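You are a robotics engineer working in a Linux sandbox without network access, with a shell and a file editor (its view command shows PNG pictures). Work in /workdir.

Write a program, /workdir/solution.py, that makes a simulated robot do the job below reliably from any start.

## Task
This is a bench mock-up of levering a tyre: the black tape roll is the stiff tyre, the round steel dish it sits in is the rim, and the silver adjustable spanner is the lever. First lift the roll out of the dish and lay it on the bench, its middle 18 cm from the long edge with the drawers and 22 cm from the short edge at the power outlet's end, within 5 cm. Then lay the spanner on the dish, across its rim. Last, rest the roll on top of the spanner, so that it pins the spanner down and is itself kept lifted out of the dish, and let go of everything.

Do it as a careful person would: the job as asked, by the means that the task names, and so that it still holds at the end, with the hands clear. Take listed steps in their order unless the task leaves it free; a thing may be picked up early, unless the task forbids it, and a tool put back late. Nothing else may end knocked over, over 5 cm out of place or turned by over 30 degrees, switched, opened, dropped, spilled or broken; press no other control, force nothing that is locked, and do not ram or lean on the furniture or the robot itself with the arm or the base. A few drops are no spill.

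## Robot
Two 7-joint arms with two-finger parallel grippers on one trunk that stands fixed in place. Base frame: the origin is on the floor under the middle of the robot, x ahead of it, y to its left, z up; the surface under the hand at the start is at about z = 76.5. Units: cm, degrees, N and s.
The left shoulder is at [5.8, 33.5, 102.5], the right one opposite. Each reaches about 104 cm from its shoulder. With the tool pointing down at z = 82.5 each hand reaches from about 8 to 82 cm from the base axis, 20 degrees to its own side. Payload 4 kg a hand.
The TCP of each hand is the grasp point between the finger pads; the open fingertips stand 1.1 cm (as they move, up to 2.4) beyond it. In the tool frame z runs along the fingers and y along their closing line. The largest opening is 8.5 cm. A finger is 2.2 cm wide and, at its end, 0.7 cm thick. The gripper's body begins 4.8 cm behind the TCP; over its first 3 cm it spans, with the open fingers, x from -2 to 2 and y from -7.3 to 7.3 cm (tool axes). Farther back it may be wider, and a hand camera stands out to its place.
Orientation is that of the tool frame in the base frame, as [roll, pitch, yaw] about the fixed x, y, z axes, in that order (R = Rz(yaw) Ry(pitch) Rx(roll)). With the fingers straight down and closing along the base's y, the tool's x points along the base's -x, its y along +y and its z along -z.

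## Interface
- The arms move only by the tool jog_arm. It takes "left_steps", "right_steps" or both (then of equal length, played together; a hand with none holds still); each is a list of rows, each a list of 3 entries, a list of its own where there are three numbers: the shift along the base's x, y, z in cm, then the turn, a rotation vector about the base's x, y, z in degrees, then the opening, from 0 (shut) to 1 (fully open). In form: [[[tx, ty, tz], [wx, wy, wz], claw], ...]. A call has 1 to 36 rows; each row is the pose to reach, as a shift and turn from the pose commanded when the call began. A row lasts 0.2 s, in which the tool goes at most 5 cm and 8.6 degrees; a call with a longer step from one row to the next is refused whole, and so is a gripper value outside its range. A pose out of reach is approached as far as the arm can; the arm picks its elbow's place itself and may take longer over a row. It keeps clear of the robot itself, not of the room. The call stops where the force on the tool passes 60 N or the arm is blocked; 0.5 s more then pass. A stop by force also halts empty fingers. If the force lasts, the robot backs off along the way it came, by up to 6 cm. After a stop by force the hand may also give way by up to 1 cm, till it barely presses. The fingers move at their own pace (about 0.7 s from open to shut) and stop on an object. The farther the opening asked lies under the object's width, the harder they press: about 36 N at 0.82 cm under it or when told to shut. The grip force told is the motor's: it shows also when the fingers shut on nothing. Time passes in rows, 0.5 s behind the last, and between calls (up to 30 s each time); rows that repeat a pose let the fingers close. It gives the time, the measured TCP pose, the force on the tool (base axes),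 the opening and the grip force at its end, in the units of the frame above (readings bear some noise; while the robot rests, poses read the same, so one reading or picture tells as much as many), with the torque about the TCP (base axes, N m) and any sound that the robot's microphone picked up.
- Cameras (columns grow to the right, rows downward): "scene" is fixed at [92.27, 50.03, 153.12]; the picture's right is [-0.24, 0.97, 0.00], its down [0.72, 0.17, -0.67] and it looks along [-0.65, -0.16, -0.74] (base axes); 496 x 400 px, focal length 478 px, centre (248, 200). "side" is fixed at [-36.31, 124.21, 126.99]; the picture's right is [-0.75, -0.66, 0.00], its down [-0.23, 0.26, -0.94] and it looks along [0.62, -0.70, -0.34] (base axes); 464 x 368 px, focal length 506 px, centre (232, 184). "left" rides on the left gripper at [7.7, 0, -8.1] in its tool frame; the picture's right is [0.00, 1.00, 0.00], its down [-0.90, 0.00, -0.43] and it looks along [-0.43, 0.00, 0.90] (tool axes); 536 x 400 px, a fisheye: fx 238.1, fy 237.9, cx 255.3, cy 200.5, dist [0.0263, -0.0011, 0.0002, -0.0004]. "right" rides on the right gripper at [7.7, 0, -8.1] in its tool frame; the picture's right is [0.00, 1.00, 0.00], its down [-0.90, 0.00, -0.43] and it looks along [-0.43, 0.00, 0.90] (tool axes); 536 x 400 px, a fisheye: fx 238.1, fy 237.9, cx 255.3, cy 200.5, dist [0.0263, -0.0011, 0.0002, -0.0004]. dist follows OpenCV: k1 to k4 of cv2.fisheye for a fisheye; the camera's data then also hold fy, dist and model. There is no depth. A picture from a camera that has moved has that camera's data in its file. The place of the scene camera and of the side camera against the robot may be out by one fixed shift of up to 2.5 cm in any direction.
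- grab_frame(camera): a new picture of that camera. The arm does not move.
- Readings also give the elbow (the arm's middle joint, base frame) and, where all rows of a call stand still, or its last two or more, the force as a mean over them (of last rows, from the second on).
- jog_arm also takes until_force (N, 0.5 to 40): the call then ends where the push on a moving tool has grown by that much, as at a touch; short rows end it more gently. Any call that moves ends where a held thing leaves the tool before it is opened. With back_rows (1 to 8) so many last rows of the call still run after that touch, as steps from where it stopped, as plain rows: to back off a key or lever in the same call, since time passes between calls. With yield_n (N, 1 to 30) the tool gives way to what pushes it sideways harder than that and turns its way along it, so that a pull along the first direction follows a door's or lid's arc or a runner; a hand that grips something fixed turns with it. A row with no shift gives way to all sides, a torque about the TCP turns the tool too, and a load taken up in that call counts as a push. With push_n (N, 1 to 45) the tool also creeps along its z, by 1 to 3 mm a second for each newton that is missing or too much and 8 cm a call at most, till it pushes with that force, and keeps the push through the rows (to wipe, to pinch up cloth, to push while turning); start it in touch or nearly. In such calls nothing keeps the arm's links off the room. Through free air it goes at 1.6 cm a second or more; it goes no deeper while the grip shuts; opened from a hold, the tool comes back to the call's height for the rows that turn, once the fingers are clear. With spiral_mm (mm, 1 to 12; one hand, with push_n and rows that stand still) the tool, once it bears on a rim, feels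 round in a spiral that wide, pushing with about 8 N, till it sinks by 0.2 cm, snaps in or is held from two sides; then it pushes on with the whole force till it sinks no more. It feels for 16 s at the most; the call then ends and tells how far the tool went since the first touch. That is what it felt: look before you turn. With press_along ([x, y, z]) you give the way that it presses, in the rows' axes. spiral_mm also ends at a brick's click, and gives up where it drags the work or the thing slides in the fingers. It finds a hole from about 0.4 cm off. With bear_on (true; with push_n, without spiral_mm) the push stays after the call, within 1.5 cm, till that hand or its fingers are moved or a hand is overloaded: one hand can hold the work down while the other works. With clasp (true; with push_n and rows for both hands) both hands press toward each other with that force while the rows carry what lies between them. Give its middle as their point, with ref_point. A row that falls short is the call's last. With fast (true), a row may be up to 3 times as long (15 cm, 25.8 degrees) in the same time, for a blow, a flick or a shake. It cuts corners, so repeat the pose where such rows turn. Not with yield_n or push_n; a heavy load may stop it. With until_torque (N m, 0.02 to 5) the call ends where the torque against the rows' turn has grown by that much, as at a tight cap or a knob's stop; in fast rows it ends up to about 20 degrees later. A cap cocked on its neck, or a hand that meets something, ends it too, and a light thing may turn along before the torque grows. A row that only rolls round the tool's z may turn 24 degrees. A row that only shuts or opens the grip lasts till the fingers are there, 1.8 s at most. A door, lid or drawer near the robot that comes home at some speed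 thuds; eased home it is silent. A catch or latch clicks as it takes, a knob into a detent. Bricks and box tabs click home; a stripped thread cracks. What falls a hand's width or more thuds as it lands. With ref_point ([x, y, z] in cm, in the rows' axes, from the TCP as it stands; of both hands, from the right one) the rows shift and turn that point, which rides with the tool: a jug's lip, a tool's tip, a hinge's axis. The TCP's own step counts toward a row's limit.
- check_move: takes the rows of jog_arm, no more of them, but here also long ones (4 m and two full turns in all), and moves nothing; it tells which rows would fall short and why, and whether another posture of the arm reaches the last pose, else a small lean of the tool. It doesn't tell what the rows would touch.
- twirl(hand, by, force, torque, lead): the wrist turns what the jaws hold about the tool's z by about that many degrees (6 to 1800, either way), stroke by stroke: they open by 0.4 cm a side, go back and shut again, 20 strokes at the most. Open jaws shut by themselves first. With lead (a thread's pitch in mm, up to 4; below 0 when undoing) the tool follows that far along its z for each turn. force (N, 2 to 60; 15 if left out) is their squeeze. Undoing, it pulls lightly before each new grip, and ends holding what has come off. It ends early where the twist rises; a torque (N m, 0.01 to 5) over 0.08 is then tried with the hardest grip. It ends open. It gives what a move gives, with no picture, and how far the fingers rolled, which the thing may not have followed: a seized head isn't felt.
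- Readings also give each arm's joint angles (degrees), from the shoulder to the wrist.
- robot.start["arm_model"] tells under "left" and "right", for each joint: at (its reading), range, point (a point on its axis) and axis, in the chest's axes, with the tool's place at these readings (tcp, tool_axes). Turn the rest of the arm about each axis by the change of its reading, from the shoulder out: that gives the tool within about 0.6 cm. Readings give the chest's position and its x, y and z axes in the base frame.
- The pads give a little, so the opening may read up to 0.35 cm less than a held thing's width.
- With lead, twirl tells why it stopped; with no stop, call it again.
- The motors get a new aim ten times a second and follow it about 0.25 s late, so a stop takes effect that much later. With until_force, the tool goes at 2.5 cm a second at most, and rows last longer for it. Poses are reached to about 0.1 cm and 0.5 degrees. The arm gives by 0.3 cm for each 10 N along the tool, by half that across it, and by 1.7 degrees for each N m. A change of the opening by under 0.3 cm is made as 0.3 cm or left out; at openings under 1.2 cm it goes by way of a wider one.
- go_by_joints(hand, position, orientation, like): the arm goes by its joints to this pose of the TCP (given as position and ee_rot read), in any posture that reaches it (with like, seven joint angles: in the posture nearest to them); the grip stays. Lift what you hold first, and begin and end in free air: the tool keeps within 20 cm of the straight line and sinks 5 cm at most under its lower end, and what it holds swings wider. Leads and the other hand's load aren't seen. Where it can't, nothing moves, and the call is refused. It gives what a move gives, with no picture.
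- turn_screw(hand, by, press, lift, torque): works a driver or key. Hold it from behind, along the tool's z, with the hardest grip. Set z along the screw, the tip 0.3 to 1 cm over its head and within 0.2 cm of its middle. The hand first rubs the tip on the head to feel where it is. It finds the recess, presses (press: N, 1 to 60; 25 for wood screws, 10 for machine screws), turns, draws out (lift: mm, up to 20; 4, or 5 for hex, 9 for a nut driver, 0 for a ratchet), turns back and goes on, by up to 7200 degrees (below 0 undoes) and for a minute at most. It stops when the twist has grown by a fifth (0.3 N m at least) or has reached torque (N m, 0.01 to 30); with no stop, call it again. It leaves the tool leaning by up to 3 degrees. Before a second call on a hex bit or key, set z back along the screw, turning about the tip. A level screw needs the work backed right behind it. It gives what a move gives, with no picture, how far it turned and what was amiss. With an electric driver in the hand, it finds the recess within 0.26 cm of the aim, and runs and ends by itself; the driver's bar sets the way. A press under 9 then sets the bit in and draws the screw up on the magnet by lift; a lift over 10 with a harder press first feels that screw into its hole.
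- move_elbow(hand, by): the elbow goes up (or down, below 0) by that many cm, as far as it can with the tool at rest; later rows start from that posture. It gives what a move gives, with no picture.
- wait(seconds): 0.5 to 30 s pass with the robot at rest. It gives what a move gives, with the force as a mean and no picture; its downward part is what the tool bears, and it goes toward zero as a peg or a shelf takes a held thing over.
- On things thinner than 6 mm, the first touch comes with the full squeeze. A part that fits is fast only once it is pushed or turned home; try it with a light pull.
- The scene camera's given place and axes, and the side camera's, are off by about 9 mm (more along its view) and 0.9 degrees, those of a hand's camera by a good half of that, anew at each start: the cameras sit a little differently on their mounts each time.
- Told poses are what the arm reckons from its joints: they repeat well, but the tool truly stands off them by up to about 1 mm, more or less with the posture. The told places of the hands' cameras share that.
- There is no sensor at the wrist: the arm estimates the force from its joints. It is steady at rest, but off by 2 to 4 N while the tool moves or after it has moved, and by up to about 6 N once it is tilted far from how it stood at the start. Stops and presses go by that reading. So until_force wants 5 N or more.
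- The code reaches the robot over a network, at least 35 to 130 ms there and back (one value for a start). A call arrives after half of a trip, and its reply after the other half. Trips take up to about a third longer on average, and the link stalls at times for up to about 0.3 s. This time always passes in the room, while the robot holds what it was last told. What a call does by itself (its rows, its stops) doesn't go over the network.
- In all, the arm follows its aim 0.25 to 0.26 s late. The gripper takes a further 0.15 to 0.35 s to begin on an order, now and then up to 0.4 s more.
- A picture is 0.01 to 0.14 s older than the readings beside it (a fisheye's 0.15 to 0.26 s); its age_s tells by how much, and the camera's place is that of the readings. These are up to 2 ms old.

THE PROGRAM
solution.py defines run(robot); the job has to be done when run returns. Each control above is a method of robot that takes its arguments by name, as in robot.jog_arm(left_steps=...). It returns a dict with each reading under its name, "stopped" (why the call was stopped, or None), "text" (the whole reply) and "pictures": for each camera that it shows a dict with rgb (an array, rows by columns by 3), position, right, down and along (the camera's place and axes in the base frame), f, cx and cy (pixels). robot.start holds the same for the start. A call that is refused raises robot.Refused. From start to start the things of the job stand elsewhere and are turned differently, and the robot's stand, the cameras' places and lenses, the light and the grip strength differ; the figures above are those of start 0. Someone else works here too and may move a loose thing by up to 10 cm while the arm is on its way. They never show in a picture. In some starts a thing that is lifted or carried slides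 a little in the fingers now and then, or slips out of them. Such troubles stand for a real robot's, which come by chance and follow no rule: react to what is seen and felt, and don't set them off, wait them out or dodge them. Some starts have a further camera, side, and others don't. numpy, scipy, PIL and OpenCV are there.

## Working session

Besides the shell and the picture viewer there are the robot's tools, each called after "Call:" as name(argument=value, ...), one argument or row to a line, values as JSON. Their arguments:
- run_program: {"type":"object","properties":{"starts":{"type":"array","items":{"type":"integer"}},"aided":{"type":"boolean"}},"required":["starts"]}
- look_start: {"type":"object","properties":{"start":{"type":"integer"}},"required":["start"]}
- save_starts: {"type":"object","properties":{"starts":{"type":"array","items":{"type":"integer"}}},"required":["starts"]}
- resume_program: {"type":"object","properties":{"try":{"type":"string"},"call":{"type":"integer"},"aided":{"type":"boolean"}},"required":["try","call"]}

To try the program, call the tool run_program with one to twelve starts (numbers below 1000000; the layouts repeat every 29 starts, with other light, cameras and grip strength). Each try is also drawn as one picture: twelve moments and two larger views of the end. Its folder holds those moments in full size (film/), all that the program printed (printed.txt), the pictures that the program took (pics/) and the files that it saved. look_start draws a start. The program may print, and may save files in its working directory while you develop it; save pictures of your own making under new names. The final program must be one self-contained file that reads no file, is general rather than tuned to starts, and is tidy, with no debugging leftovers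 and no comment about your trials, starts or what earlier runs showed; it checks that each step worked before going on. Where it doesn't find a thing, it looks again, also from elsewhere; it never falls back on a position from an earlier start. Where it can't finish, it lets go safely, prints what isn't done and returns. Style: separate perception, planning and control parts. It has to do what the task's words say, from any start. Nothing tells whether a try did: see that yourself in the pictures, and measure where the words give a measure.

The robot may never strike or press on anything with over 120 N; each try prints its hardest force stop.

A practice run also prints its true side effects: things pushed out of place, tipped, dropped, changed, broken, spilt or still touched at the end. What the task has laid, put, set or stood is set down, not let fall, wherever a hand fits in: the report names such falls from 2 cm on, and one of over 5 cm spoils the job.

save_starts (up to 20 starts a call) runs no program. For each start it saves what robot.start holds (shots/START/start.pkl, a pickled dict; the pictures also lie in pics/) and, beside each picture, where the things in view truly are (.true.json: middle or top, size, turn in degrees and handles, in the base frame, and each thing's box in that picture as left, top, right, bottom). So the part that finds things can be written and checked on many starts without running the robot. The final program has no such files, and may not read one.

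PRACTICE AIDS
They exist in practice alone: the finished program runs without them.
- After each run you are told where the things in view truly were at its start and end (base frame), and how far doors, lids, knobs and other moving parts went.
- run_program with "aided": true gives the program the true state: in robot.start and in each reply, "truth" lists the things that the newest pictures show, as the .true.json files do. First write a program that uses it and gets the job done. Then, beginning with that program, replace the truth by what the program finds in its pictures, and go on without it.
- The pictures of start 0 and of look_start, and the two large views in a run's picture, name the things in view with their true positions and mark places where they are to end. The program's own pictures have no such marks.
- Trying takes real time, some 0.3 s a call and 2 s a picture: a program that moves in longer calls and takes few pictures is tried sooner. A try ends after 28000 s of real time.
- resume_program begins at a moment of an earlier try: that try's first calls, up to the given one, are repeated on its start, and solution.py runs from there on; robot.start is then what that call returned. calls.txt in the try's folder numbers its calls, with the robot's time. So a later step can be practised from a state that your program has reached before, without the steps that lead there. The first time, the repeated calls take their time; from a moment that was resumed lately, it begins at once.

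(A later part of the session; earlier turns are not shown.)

Call:
run_program(
  starts=[87,88,90,94,96,99,101,103,107,110,111,115],
)

```text
start 87: the program ran to its end; ended at 252 s after 132 calls; force stops 0; side effects: none; picture: runs/032_start87/film.png
truly, at the start (base frame, cm): gaffer tape roll middle [44.0, 43.0, 79.1], turned -90.0 degrees; workbench front top [36.0, 69.0, 76.5], turned -90.0 degrees; adjustable spanner middle [38.1, 66.9, 77.3], turned -146.0 degrees; steel parts dish middle [44.0, 43.0, 78.6], turned -90.0 degrees; medium lag bolt middle [57.0, 52.7, 77.3], turned -90.0 degrees; short lag bolt middle [61.5, 54.2, 77.3], turned -90.0 degrees; grey thermometer trigger middle [54.9, 78.7, 78.6], slid to -0.0 (shut 0.0, open 0.7); infrared thermometer middle [56.1, 77.2, 78.6], turned 180.0 degrees; impact socket middle [68.0, 68.0, 78.4], turned -90.0 degrees; flat washer middle [68.5, 48.0, 76.6], turned -90.0 degrees; battery charger middle [75.0, 21.0, 81.8], turned -90.0 degrees; impact socket middle [66.5, 74.0, 78.5], turned -90.0 degrees; flat washer middle [69.3, 43.8, 76.6], turned -90.0 degrees; flat washer middle [68.5, 39.6, 76.6], turned -90.0 degrees; right bench drawer middle [38.2, 27.7, 65.5], slid to 0.0 (shut 0.0, open 32.0); wood chip middle [74.0, 66.5, 76.6], turned 53.0 degrees
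truly, at the end (base frame, cm): gaffer tape roll middle [44.3, 43.1, 83.0], turned -90.0 degrees; workbench front top [36.0, 69.0, 76.5], turned -90.0 degrees; adjustable spanner middle [44.5, 43.3, 81.4], turned -167.0 degrees; steel parts dish middle [44.0, 43.0, 78.6], turned -90.0 degrees; medium lag bolt middle [57.0, 52.7, 77.3], turned -90.0 degrees; short lag bolt middle [61.5, 54.2, 77.3], turned -90.0 degrees; flat washer middle [68.5, 39.6, 76.6], turned -90.0 degrees; right bench drawer middle [38.2, 27.7, 65.5], slid to 0.0 (shut 0.0, open 32.0); flat washer middle [69.3, 43.8, 76.6], turned -90.0 degrees; flat washer middle [68.5, 48.0, 76.6], turned -90.0 degrees; battery charger middle [75.0, 21.0, 81.8], turned -90.0 degrees
truly, parts that move: grey thermometer trigger slides from 0 (shut) to 7 (open) mm: -0 at the start, -0 to -0 on the way, -0 at the end; right bench drawer slides from 0 (shut) to 320 (open) mm: 0 at the start, 0 to 0 on the way, 0 at the end; middle bench drawer slides from 0 (shut) to 320 (open) mm: 0 at the start, 0 to 0 on the way, 0 at the end
Done.

start 88: the program ran to its end; ended at 219 s after 122 calls; force stops 0; side effects: none; picture: runs/032_start88/film.png
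truly, at the start (base frame, cm): gaffer tape roll middle [72.1, 2.8, 79.1], turned -135.0 degrees; workbench front top [84.9, 26.9, 76.5], turned -135.0 degrees; adjustable spanner middle [80.8, 24.6, 77.3], turned -34.0 degrees; steel parts dish middle [72.1, 2.8, 78.6], turned -135.0 degrees; right bench drawer middle [57.2, -3.9, 65.5], slid to 0.0 (shut 0.0, open 32.0); battery charger middle [78.5, -34.6, 81.8], turned -135.0 degrees; flat washer middle [87.0, -16.9, 76.6], turned -135.0 degrees; medium lag bolt middle [88.2, 0.5, 77.3], turned -135.0 degrees; flat washer middle [90.6, -14.5, 76.6], turned -135.0 degrees
truly, at the end (base frame, cm): gaffer tape roll middle [71.9, 2.8, 83.0], turned -124.0 degrees; workbench front top [84.9, 26.9, 76.5], turned -135.0 degrees; adjustable spanner middle [71.6, 2.9, 81.4], turned -25.0 degrees; steel parts dish middle [72.1, 2.8, 78.6], turned -135.0 degrees; medium lag bolt middle [88.2, 0.5, 77.3], turned -135.0 degrees; short lag bolt middle [92.4, -1.6, 77.3], turned -135.0 degrees; right bench drawer middle [57.2, -3.9, 65.5], slid to 0.0 (shut 0.0, open 32.0); flat washer middle [87.0, -16.9, 76.6], turned -135.0 degrees; flat washer middle [90.6, -14.5, 76.6], turned -135.0 degrees; flat washer middle [93.0, -11.0, 76.6], turned -135.0 degrees; battery charger middle [78.5, -34.6, 81.8], turned -135.0 degrees; battery charger plug middle [76.6, -54.0, 82.9], turned -135.0 degrees
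truly, parts that move: right bench drawer slides from 0 (shut) to 320 (open) mm: 0 at the start, 0 to 0 on the way, 0 at the end; middle bench drawer slides from 0 (shut) to 320 (open) mm: 0 at the start, 0 to 0 on the way, 0 at the end; grey thermometer trigger slides from 0 (shut) to 7 (open) mm: -0 at the start, -0 to -0 on the way, -0 at the end
Done.

start 90: the program ran to its end; ended at 307 s after 162 calls; force stops 0; side effects: none; picture: runs/032_start90/film.png
truly, at the start (base frame, cm): gaffer tape roll middle [72.1, 2.8, 79.1], turned -135.0 degrees; workbench front top [84.8, 26.9, 76.5], turned -135.0 degrees; adjustable spanner middle [93.2, 27.7, 77.3], turned -128.0 degrees; steel parts dish middle [72.1, 2.8, 78.6], turned -135.0 degrees; battery charger middle [78.5, -34.6, 81.8], turned -135.0 degrees; right bench drawer middle [57.2, -3.9, 65.5], slid to 0.0 (shut 0.0, open 32.0); flat washer middle [87.0, -16.9, 76.6], turned -135.0 degrees
truly, at the end (base frame, cm): gaffer tape roll middle [72.1, 2.5, 83.0], turned -149.0 degrees; workbench front top [84.8, 26.9, 76.5], turned -135.0 degrees; adjustable spanner middle [72.7, 2.5, 81.4], turned 158.0 degrees; steel parts dish middle [72.1, 2.7, 78.6], turned -135.0 degrees; medium lag bolt middle [88.2, 0.5, 77.3], turned -135.0 degrees; short lag bolt middle [92.4, -1.6, 77.3], turned -135.0 degrees; flat washer middle [93.0, -10.9, 76.6], turned -135.0 degrees; flat washer middle [90.6, -14.5, 76.6], turned -135.0 degrees; flat washer middle [87.0, -16.9, 76.6], turned -135.0 degrees; right bench drawer middle [57.2, -3.9, 65.5], slid to 0.0 (shut 0.0, open 32.0); middle bench drawer middle [86.7, 25.7, 65.5], slid to 0.0 (shut 0.0, open 32.0); grey thermometer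 trigger middle [105.0, 20.4, 78.6], slid to -0.0 (shut 0.0, open 0.7); infrared thermometer middle [104.9, 18.5, 78.6], turned 135.0 degrees; impact socket middle [106.8, 3.6, 78.4], turned -135.0 degrees; battery charger plug middle [76.6, -53.9, 82.9], turned -135.0 degrees; impact socket middle [110.0, 8.9, 78.5], turned -135.0 degrees
truly, parts that move: right bench drawer slides from 0 (shut) to 320 (open) mm: 0 at the start, 0 to 0 on the way, 0 at the end; middle bench drawer slides from 0 (shut) to 320 (open) mm: 0 at the start, 0 to 0 on the way, 0 at the end; grey thermometer trigger slides from 0 (shut) to 7 (open) mm: -0 at the start, -0 to -0 on the way, -0 at the end
Setback: the arm stopped in row 6 (left hand): the held thing left the tool.
Done.

start 94: the program ran to its end; ended at 264 s after 141 calls; force stops 0; side effects: none; picture: runs/032_start94/film.png
truly, at the start (base frame, cm): gaffer tape roll middle [65.1, -4.2, 79.1], turned -135.0 degrees; workbench front top [77.8, 19.8, 76.5], turned -135.0 degrees; adjustable spanner middle [87.2, 23.0, 77.3], turned -111.0 degrees; steel parts dish middle [65.1, -4.2, 78.6], turned -135.0 degrees; right bench drawer middle [50.1, -10.9, 65.5], slid to 0.0 (shut 0.0, open 32.0)
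truly, at the end (base frame, cm): gaffer tape roll middle [65.4, -4.4, 83.0], turned -132.0 degrees; workbench front top [77.8, 19.8, 76.5], turned -135.0 degrees; adjustable spanner middle [65.8, -4.5, 81.4], turned 148.0 degrees; steel parts dish middle [65.2, -4.1, 78.6], turned -135.0 degrees; medium lag bolt middle [81.1, -6.5, 77.3], turned -135.0 degrees; short lag bolt middle [85.3, -8.7, 77.3], turned -135.0 degrees; flat washer middle [80.0, -24.0, 76.6], turned -135.0 degrees; flat washer middle [83.5, -21.6, 76.6], turned -135.0 degrees; flat washer middle [85.9, -18.0, 76.6], turned -135.0 degrees; battery charger plug middle [69.5, -61.0, 82.9], turned -135.0 degrees; battery charger middle [71.4, -41.7, 81.8], turned -135.0 degrees; battery charger cord middle [69.1, -55.6, 77.3]
truly, parts that move: right bench drawer slides from 0 (shut) to 320 (open) mm: 0 at the start, 0 to 0 on the way, 0 at the end; middle bench drawer slides from 0 (shut) to 320 (open) mm: 0 at the start, 0 to 0 on the way, 0 at the end; grey thermometer trigger slides from 0 (shut) to 7 (open) mm: -0 at the start, -0 to -0 on the way, -0 at the end
Done.

start 96: the program ran to its end; ended at 230 s after 122 calls; force stops 0; side effects: none; picture: runs/032_start96/film.png
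truly, at the start (base frame, cm): gaffer tape roll middle [44.0, 43.0, 79.1], turned -90.0 degrees; workbench front top [36.0, 69.0, 76.5], turned -90.0 degrees; adjustable spanner middle [26.3, 52.4, 77.3], turned 81.0 degrees; steel parts dish middle [44.0, 43.0, 78.6], turned -90.0 degrees; medium lag bolt middle [57.0, 52.7, 77.3], turned -90.0 degrees; short lag bolt middle [61.5, 54.2, 77.3], turned -90.0 degrees; flat washer middle [68.5, 48.0, 76.6], turned -90.0 degrees; flat washer middle [69.3, 43.8, 76.6], turned -90.0 degrees; flat washer middle [68.5, 39.6, 76.6], turned -90.0 degrees; right bench drawer middle [38.2, 27.7, 65.5], slid to 0.0 (shut 0.0, open 32.0); grey thermometer trigger middle [54.9, 78.7, 78.6], slid to -0.0 (shut 0.0, open 0.7); impact socket middle [68.0, 68.0, 78.4], turned -90.0 degrees; infrared thermometer middle [56.1, 77.2, 78.6], turned 180.0 degrees
truly, at the end (base frame, cm): gaffer tape roll middle [44.2, 43.0, 83.0], turned -89.0 degrees; workbench front top [36.0, 69.0, 76.5], turned -90.0 degrees; adjustable spanner middle [43.8, 42.9, 81.4], turned 14.0 degrees; steel parts dish middle [44.0, 43.0, 78.6], turned -90.0 degrees; medium lag bolt middle [57.0, 52.7, 77.3], turned -90.0 degrees; short lag bolt middle [61.5, 54.2, 77.3], turned -90.0 degrees; flat washer middle [68.5, 48.0, 76.6], turned -90.0 degrees; flat washer middle [69.3, 43.8, 76.6], turned -90.0 degrees; flat washer middle [68.5, 39.6, 76.6], turned -90.0 degrees; grey thermometer trigger middle [54.9, 78.7, 78.6], slid to -0.0 (shut 0.0, open 0.7); infrared thermometer middle [56.1, 77.2, 78.6], turned 180.0 degrees; impact socket middle [68.0, 68.0, 78.4], turned -90.0 degrees; impact socket middle [66.5, 74.0, 78.5], turned -90.0 degrees
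truly, parts that move: right bench drawer slides from 0 (shut) to 320 (open) mm: 0 at the start, 0 to 0 on the way, 0 at the end; grey thermometer trigger slides from 0 (shut) to 7 (open) mm: -0 at the start, -0 to -0 on the way, -0 at the end; middle bench drawer slides from 0 (shut) to 320 (open) mm: 0 at the start, 0 to 0 on the way, 0 at the end
Done.

start 99: the program ran to its end; ended at 239 s after 126 calls; force stops 0; side effects: none; picture: runs/032_start99/film.png
truly, at the start (base frame, cm): gaffer tape roll middle [72.1, 2.8, 79.1], turned -135.0 degrees; workbench front top [84.9, 26.9, 76.5], turned -135.0 degrees; adjustable spanner middle [94.7, 34.0, 77.3], turned -142.0 degrees; steel parts dish middle [72.1, 2.8, 78.6], turned -135.0 degrees; right bench drawer middle [57.2, -3.9, 65.5], slid to 0.0 (shut 0.0, open 32.0)
truly, at the end (base frame, cm): gaffer tape roll middle [72.6, 2.6, 83.0], turned -148.0 degrees; workbench front top [84.9, 26.9, 76.5], turned -135.0 degrees; adjustable spanner middle [73.1, 2.5, 81.4], turned 157.0 degrees; steel parts dish middle [72.1, 2.7, 78.6], turned -135.0 degrees; medium lag bolt middle [88.2, 0.5, 77.3], turned -135.0 degrees; short lag bolt middle [92.4, -1.6, 77.3], turned -135.0 degrees; flat washer middle [93.0, -11.0, 76.6], turned -135.0 degrees; flat washer middle [90.6, -14.5, 76.6], turned -135.0 degrees; flat washer middle [87.0, -16.9, 76.6], turned -135.0 degrees; grey thermometer trigger middle [105.0, 20.4, 78.6], slid to -0.0 (shut 0.0, open 0.7); infrared thermometer middle [104.9, 18.5, 78.6], turned 135.0 degrees; impact socket middle [106.8, 3.5, 78.4], turned -135.0 degrees; battery charger plug middle [76.6, -54.0, 82.9], turned -135.0 degrees; impact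 socket middle [110.0, 8.8, 78.5], turned -135.0 degrees
truly, parts that move: right bench drawer slides from 0 (shut) to 320 (open) mm: 0 at the start, 0 to 0 on the way, 0 at the end; middle bench drawer slides from 0 (shut) to 320 (open) mm: 0 at the start, 0 to 0 on the way, 0 at the end; grey thermometer trigger slides from 0 (shut) to 7 (open) mm: -0 at the start, -0 to -0 on the way, -0 at the end; left bench drawer slides from 0 (shut) to 320 (open) mm: 0 at the start, 0 to 0 on the way, 0 at the end
Done.

start 101: the program ran to its end; ended at 268 s after 142 calls; force stops 0; side effects: none; picture: runs/032_start101/film.png
truly, at the start (base frame, cm): gaffer tape roll middle [72.1, -4.2, 79.1], turned -135.0 degrees; workbench front top [84.8, 19.8, 76.5], turned -135.0 degrees; adjustable spanner middle [83.6, 12.4, 77.3], turned 60.0 degrees; steel parts dish middle [72.1, -4.2, 78.6], turned -135.0 degrees; right bench drawer middle [57.2, -10.9, 65.5], slid to 0.0 (shut 0.0, open 32.0); battery charger middle [78.5, -41.7, 81.8], turned -135.0 degrees
truly, at the end (base frame, cm): gaffer tape roll middle [72.1, -4.1, 83.0], turned -158.0 degrees; workbench front top [84.8, 19.8, 76.5], turned -135.0 degrees; adjustable spanner middle [71.7, -4.1, 81.4], turned -30.0 degrees; steel parts dish middle [72.1, -4.3, 78.6], turned -135.0 degrees; medium lag bolt middle [88.2, -6.5, 77.3], turned -135.0 degrees; right bench drawer middle [57.2, -10.9, 65.5], slid to 0.0 (shut 0.0, open 32.0); short lag bolt middle [92.4, -8.7, 77.3], turned -135.0 degrees; flat washer middle [87.0, -24.0, 76.6], turned -135.0 degrees; flat washer middle [90.6, -21.5, 76.6], turned -135.0 degrees; flat washer middle [93.0, -18.0, 76.6], turned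 -135.0 degrees; battery charger middle [78.5, -41.7, 81.8], turned -135.0 degrees; battery charger plug middle [76.6, -61.0, 82.9], turned -135.0 degrees
truly, parts that move: right bench drawer slides from 0 (shut) to 320 (open) mm: 0 at the start, 0 to 0 on the way, 0 at the end; middle bench drawer slides from 0 (shut) to 320 (open) mm: 0 at the start, 0 to 0 on the way, 0 at the end; grey thermometer trigger slides from 0 (shut) to 7 (open) mm: -0 at the start, -0 to -0 on the way, -0 at the end
Done.

start 103: the program ran to its end; ended at 230 s after 124 calls; force stops 0; side effects: none; picture: runs/032_start103/film.png
truly, at the start (base frame, cm): gaffer tape roll middle [72.1, -4.2, 79.1], turned -135.0 degrees; workbench front top [84.9, 19.8, 76.5], turned -135.0 degrees; adjustable spanner middle [93.3, 27.9, 77.3], turned 129.0 degrees; steel parts dish middle [72.1, -4.2, 78.6], turned -135.0 degrees; right bench drawer middle [57.2, -10.9, 65.5], slid to 0.0 (shut 0.0, open 32.0); battery charger middle [78.5, -41.7, 81.8], turned -135.0 degrees
truly, at the end (base frame, cm): gaffer tape roll middle [72.2, -4.2, 83.0], turned -146.0 degrees; workbench front top [84.9, 19.8, 76.5], turned -135.0 degrees; adjustable spanner middle [72.7, -4.3, 81.4], turned 148.0 degrees; steel parts dish middle [72.1, -4.3, 78.6], turned -135.0 degrees; medium lag bolt middle [88.2, -6.5, 77.3], turned -135.0 degrees; short lag bolt middle [92.4, -8.7, 77.3], turned -135.0 degrees; right bench drawer middle [57.2, -10.9, 65.5], slid to 0.0 (shut 0.0, open 32.0); flat washer middle [87.0, -24.0, 76.6], turned -135.0 degrees; flat washer middle [90.6, -21.6, 76.6], turned -135.0 degrees; flat washer middle [93.0, -18.0, 76.6], turned -135.0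 degrees; battery charger middle [78.5, -41.7, 81.8], turned -135.0 degrees; battery charger plug middle [76.6, -61.0, 82.9], turned -135.0 degrees
truly, parts that move: right bench drawer slides from 0 (shut) to 320 (open) mm: 0 at the start, 0 to 0 on the way, 0 at the end; middle bench drawer slides from 0 (shut) to 320 (open) mm: 0 at the start, 0 to 0 on the way, 0 at the end; grey thermometer trigger slides from 0 (shut) to 7 (open) mm: -0 at the start, -0 to -0 on the way, -0 at the end; left bench drawer slides from 0 (shut) to 320 (open) mm: 0 at the start, 0 to 0 on the way, 0 at the end
Done.

start 107: the program ran to its end; ended at 241 s after 122 calls; force stops 0; side effects: none; picture: runs/032_start107/film.png
truly, at the start (base frame, cm): gaffer tape roll middle [44.0, 43.0, 79.1], turned -90.0 degrees; workbench front top [36.0, 69.0, 76.5], turned -90.0 degrees; adjustable spanner middle [32.3, 71.1, 77.3], turned 90.0 degrees; steel parts dish middle [44.0, 43.0, 78.6], turned -90.0 degrees; medium lag bolt middle [57.0, 52.7, 77.3], turned -90.0 degrees; short lag bolt middle [61.5, 54.2, 77.3], turned -90.0 degrees; flat washer middle [68.5, 48.0, 76.6], turned -90.0 degrees; impact socket middle [68.0, 68.0, 78.4], turned -90.0 degrees; flat washer middle [69.3, 43.8, 76.6], turned -90.0 degrees; grey thermometer trigger middle [54.8, 78.7, 78.6], slid to -0.0 (shut 0.0, open 0.7); flat washer middle [68.5, 39.6, 76.6], turned -90.0 degrees; infrared thermometer middle [56.1, 77.2, 78.6], turned 180.0 degrees; impact socket middle [66.5, 74.0, 78.5], turned -90.0 degrees; wood chip middle [74.0, 66.5, 76.6], turned 53.0 degrees; middle bench drawer middle [38.2, 69.5, 65.5], slid to 0.0 (shut 0.0, open 32.0); battery pack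 middle [83.9, 44.3, 78.9], turned 70.0 degrees
truly, at the end (base frame, cm): gaffer tape roll middle [44.3, 42.6, 83.0], turned -93.0 degrees; workbench front top [36.0, 69.0, 76.5], turned -90.0 degrees; adjustable spanner middle [43.8, 42.7, 81.4], turned 14.0 degrees; steel parts dish middle [44.0, 43.0, 78.6], turned -90.0 degrees; medium lag bolt middle [57.0, 52.7, 77.3], turned -90.0 degrees; short lag bolt middle [61.5, 54.2, 77.3], turned -90.0 degrees; flat washer middle [68.5, 48.0, 76.6], turned -90.0 degrees; flat washer middle [69.3, 43.8, 76.6], turned -90.0 degrees; flat washer middle [68.5, 39.6, 76.6], turned -90.0 degrees; right bench drawer middle [38.2, 27.7, 65.5], slid to 0.0 (shut 0.0, open 32.0); middle bench drawer middle [38.2, 69.5, 65.5], slid to 0.0 (shut 0.0, open 32.0); grey thermometer trigger middle [54.8, 78.7, 78.6], slid to -0.0 (shut 0.0, open 0.7); infrared thermometer middle [56.1, 77.2, 78.6], turned 180.0 degrees; impact socket middle [68.0, 68.0, 78.4], turned -90.0 degrees; impact socket middle [66.5, 74.0, 78.5], turned -90.0 degrees
truly, parts that move: grey thermometer trigger slides from 0 (shut) to 7 (open) mm: -0 at the start, -0 to -0 on the way, -0 at the end; middle bench drawer slides from 0 (shut) to 320 (open) mm: 0 at the start, 0 to 0 on the way, 0 at the end; right bench drawer slides from 0 (shut) to 320 (open) mm: 0 at the start, 0 to 0 on the way, 0 at the end
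Done.

start 110: the program ran to its end; ended at 287 s after 152 calls; force stops 0; side effects: none; picture: runs/032_start110/film.png
truly, at the start (base frame, cm): gaffer tape roll middle [68.6, -7.8, 79.1], turned -135.0 degrees; workbench front top [81.3, 16.3, 76.5], turned -135.0 degrees; adjustable spanner middle [94.4, 22.7, 77.3], turned 40.0 degrees; steel parts dish middle [68.6, -7.8, 78.6], turned -135.0 degrees; right bench drawer middle [53.7, -14.5, 65.5], slid to 0.0 (shut 0.0, open 32.0); medium lag bolt middle [84.7, -10.1, 77.3], turned -135.0 degrees; flat washer middle [83.5, -27.5, 76.6], turned -135.0 degrees; battery charger middle [75.0, -45.2, 81.8], turned -135.0 degrees; flat washer middle [87.0, -25.1, 76.6], turned -135.0 degrees; short lag bolt middle [88.9, -12.2, 77.3], turned -135.0 degrees
truly, at the end (base frame, cm): gaffer tape roll middle [68.5, -7.8, 83.0], turned -132.0 degrees; workbench front top [81.3, 16.3, 76.5], turned -135.0 degrees; adjustable spanner middle [68.1, -7.6, 81.4], turned -35.0 degrees; steel parts dish middle [68.5, -7.9, 78.6], turned -135.0 degrees; medium lag bolt middle [84.7, -10.1, 77.3], turned -135.0 degrees; right bench drawer middle [53.7, -14.5, 65.5], slid to 0.0 (shut 0.0, open 32.0); short lag bolt middle [88.9, -12.2, 77.3], turned -135.0 degrees; flat washer middle [83.5, -27.5, 76.6], turned -135.0 degrees; flat washer middle [87.0, -25.1, 76.6], turned -135.0 degrees; flat washer middle [89.5, -21.5, 76.6], turned -135.0 degrees; battery charger middle [75.0, -45.2, 81.8], turned -135.0 degrees; battery charger plug middle [73.1, -64.6, 82.9], turned -135.0 degrees
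truly, parts that move: right bench drawer slides from 0 (shut) to 320 (open) mm: 0 at the start, 0 to 0 on the way, 0 at the end; middle bench drawer slides from 0 (shut) to 320 (open) mm: 0 at the start, 0 to 0 on the way, 0 at the end; grey thermometer trigger slides from 0 (shut) to 7 (open) mm: -0 at the start, -0 to -0 on the way, -0 at the end; left bench drawer slides from 0 (shut) to 320 (open) mm: 0 at the start, 0 to 0 on the way, 0 at the end
Done.

start 111: the program ran to its end; ended at 256 s after 140 calls; force stops 0; side effects: none; picture: runs/032_start111/film.png
truly, at the start (base frame, cm): gaffer tape roll middle [65.1, 2.8, 79.1], turned -135.0 degrees; workbench front top [77.8, 26.9, 76.5], turned -135.0 degrees; adjustable spanner middle [87.0, 35.8, 77.3], turned 82.0 degrees; steel parts dish middle [65.1, 2.8, 78.6], turned -135.0 degrees; right bench drawer middle [50.1, -3.9, 65.5], slid to 0.0 (shut 0.0, open 32.0)
truly, at the end (base frame, cm): gaffer tape roll middle [65.0, 2.8, 83.0], turned -133.0 degrees; workbench front top [77.8, 26.9, 76.5], turned -135.0 degrees; adjustable spanner middle [64.6, 3.0, 81.4], turned -28.0 degrees; steel parts dish middle [65.1, 2.9, 78.6], turned -135.0 degrees; medium lag bolt middle [81.1, 0.5, 77.3], turned -135.0 degrees; right bench drawer middle [50.1, -3.9, 65.5], slid to 0.0 (shut 0.0, open 32.0); short lag bolt middle [85.3, -1.6, 77.3], turned -135.0 degrees; flat washer middle [80.0, -16.9, 76.6], turned -135.0 degrees; flat washer middle [83.5, -14.5, 76.6], turned -135.0 degrees; battery charger plug middle [69.5, -53.9, 82.9], turned -135.0 degrees; flat washer middle [85.9, -10.9, 76.6], turned -135.0 degrees; battery charger middle [71.4, -34.6, 81.8],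 turned -135.0 degrees; battery charger cord middle [69.1, -48.5, 77.3]
truly, parts that move: right bench drawer slides from 0 (shut) to 320 (open) mm: 0 at the start, 0 to 0 on the way, 0 at the end; middle bench drawer slides from 0 (shut) to 320 (open) mm: 0 at the start, 0 to 0 on the way, 0 at the end; grey thermometer trigger slides from 0 (shut) to 7 (open) mm: -0 at the start, -0 to -0 on the way, -0 at the end
Done.

start 115: the program ran to its end; ended at 257 s after 140 calls; force stops 0; side effects: none; picture: runs/032_start115/film.png
truly, at the start (base frame, cm): gaffer tape roll middle [68.6, -7.8, 79.1], turned -135.0 degrees; workbench front top [81.3, 16.3, 76.5], turned -135.0 degrees; adjustable spanner middle [88.4, 24.5, 77.3], turned 102.0 degrees; steel parts dish middle [68.6, -7.8, 78.6], turned -135.0 degrees; right bench drawer middle [53.7, -14.5, 65.5], slid to 0.0 (shut 0.0, open 32.0); battery charger middle [75.0, -45.2, 81.8], turned -135.0 degrees; flat washer middle [83.5, -27.5, 76.6], turned -135.0 degrees; medium lag bolt middle [84.7, -10.1, 77.3], turned -135.0 degrees; flat washer middle [87.0, -25.1, 76.6], turned -135.0 degrees; short lag bolt middle [88.9, -12.2, 77.3], turned -135.0 degrees; flat washer middle [89.5, -21.5, 76.6], turned -135.0 degrees
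truly, at the end (base frame, cm): gaffer tape roll middle [68.4, -7.9, 83.0], turned -135.0 degrees; workbench front top [81.3, 16.3, 76.5], turned -135.0 degrees; adjustable spanner middle [68.8, -8.0, 81.4], turned 147.0 degrees; steel parts dish middle [68.5, -7.9, 78.6], turned -135.0 degrees; medium lag bolt middle [84.7, -10.1, 77.3], turned -135.0 degrees; short lag bolt middle [88.9, -12.2, 77.3], turned -135.0 degrees; right bench drawer middle [53.7, -14.5, 65.5], slid to 0.0 (shut 0.0, open 32.0); flat washer middle [83.5, -27.5, 76.6], turned -135.0 degrees; flat washer middle [87.0, -25.1, 76.6], turned -135.0 degrees; flat washer middle [89.5, -21.5, 76.6], turned -135.0 degrees; battery charger middle [75.0, -45.2, 81.8], turned -135.0 degrees; battery charger plug middle [73.1, -64.6, 82.9], turned -135.0 degrees
truly, parts that move: right bench drawer slides from 0 (shut) to 320 (open) mm: 0 at the start, 0 to 0 on the way, 0 at the end; middle bench drawer slides from 0 (shut) to 320 (open) mm: 0 at the start, 0 to 0 on the way, 0 at the end; grey thermometer trigger slides from 0 (shut) to 7 (open) mm: -0 at the start, -0 to -0 on the way, -0 at the end
Done.
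```

```bash
cd /workdir; ls runs | tail -15; ls runs/032_start90*; cat runs/032_start90*/printed.txt; wc -l solution.py; diff solution.py backup_v2.py && echo same
```

```text
031_start20
031_start21
031_start9
032_start101
032_start103
032_start107
032_start110
032_start111
032_start115
032_start87
032_start88
032_start90
032_start94
032_start96
032_start99
calls.txt
film
film.png
pics
printed.txt
solution.py
Setback: the arm stopped in row 6 (left hand): the held thing left the tool.
Done.
1320 solution.py
same
```

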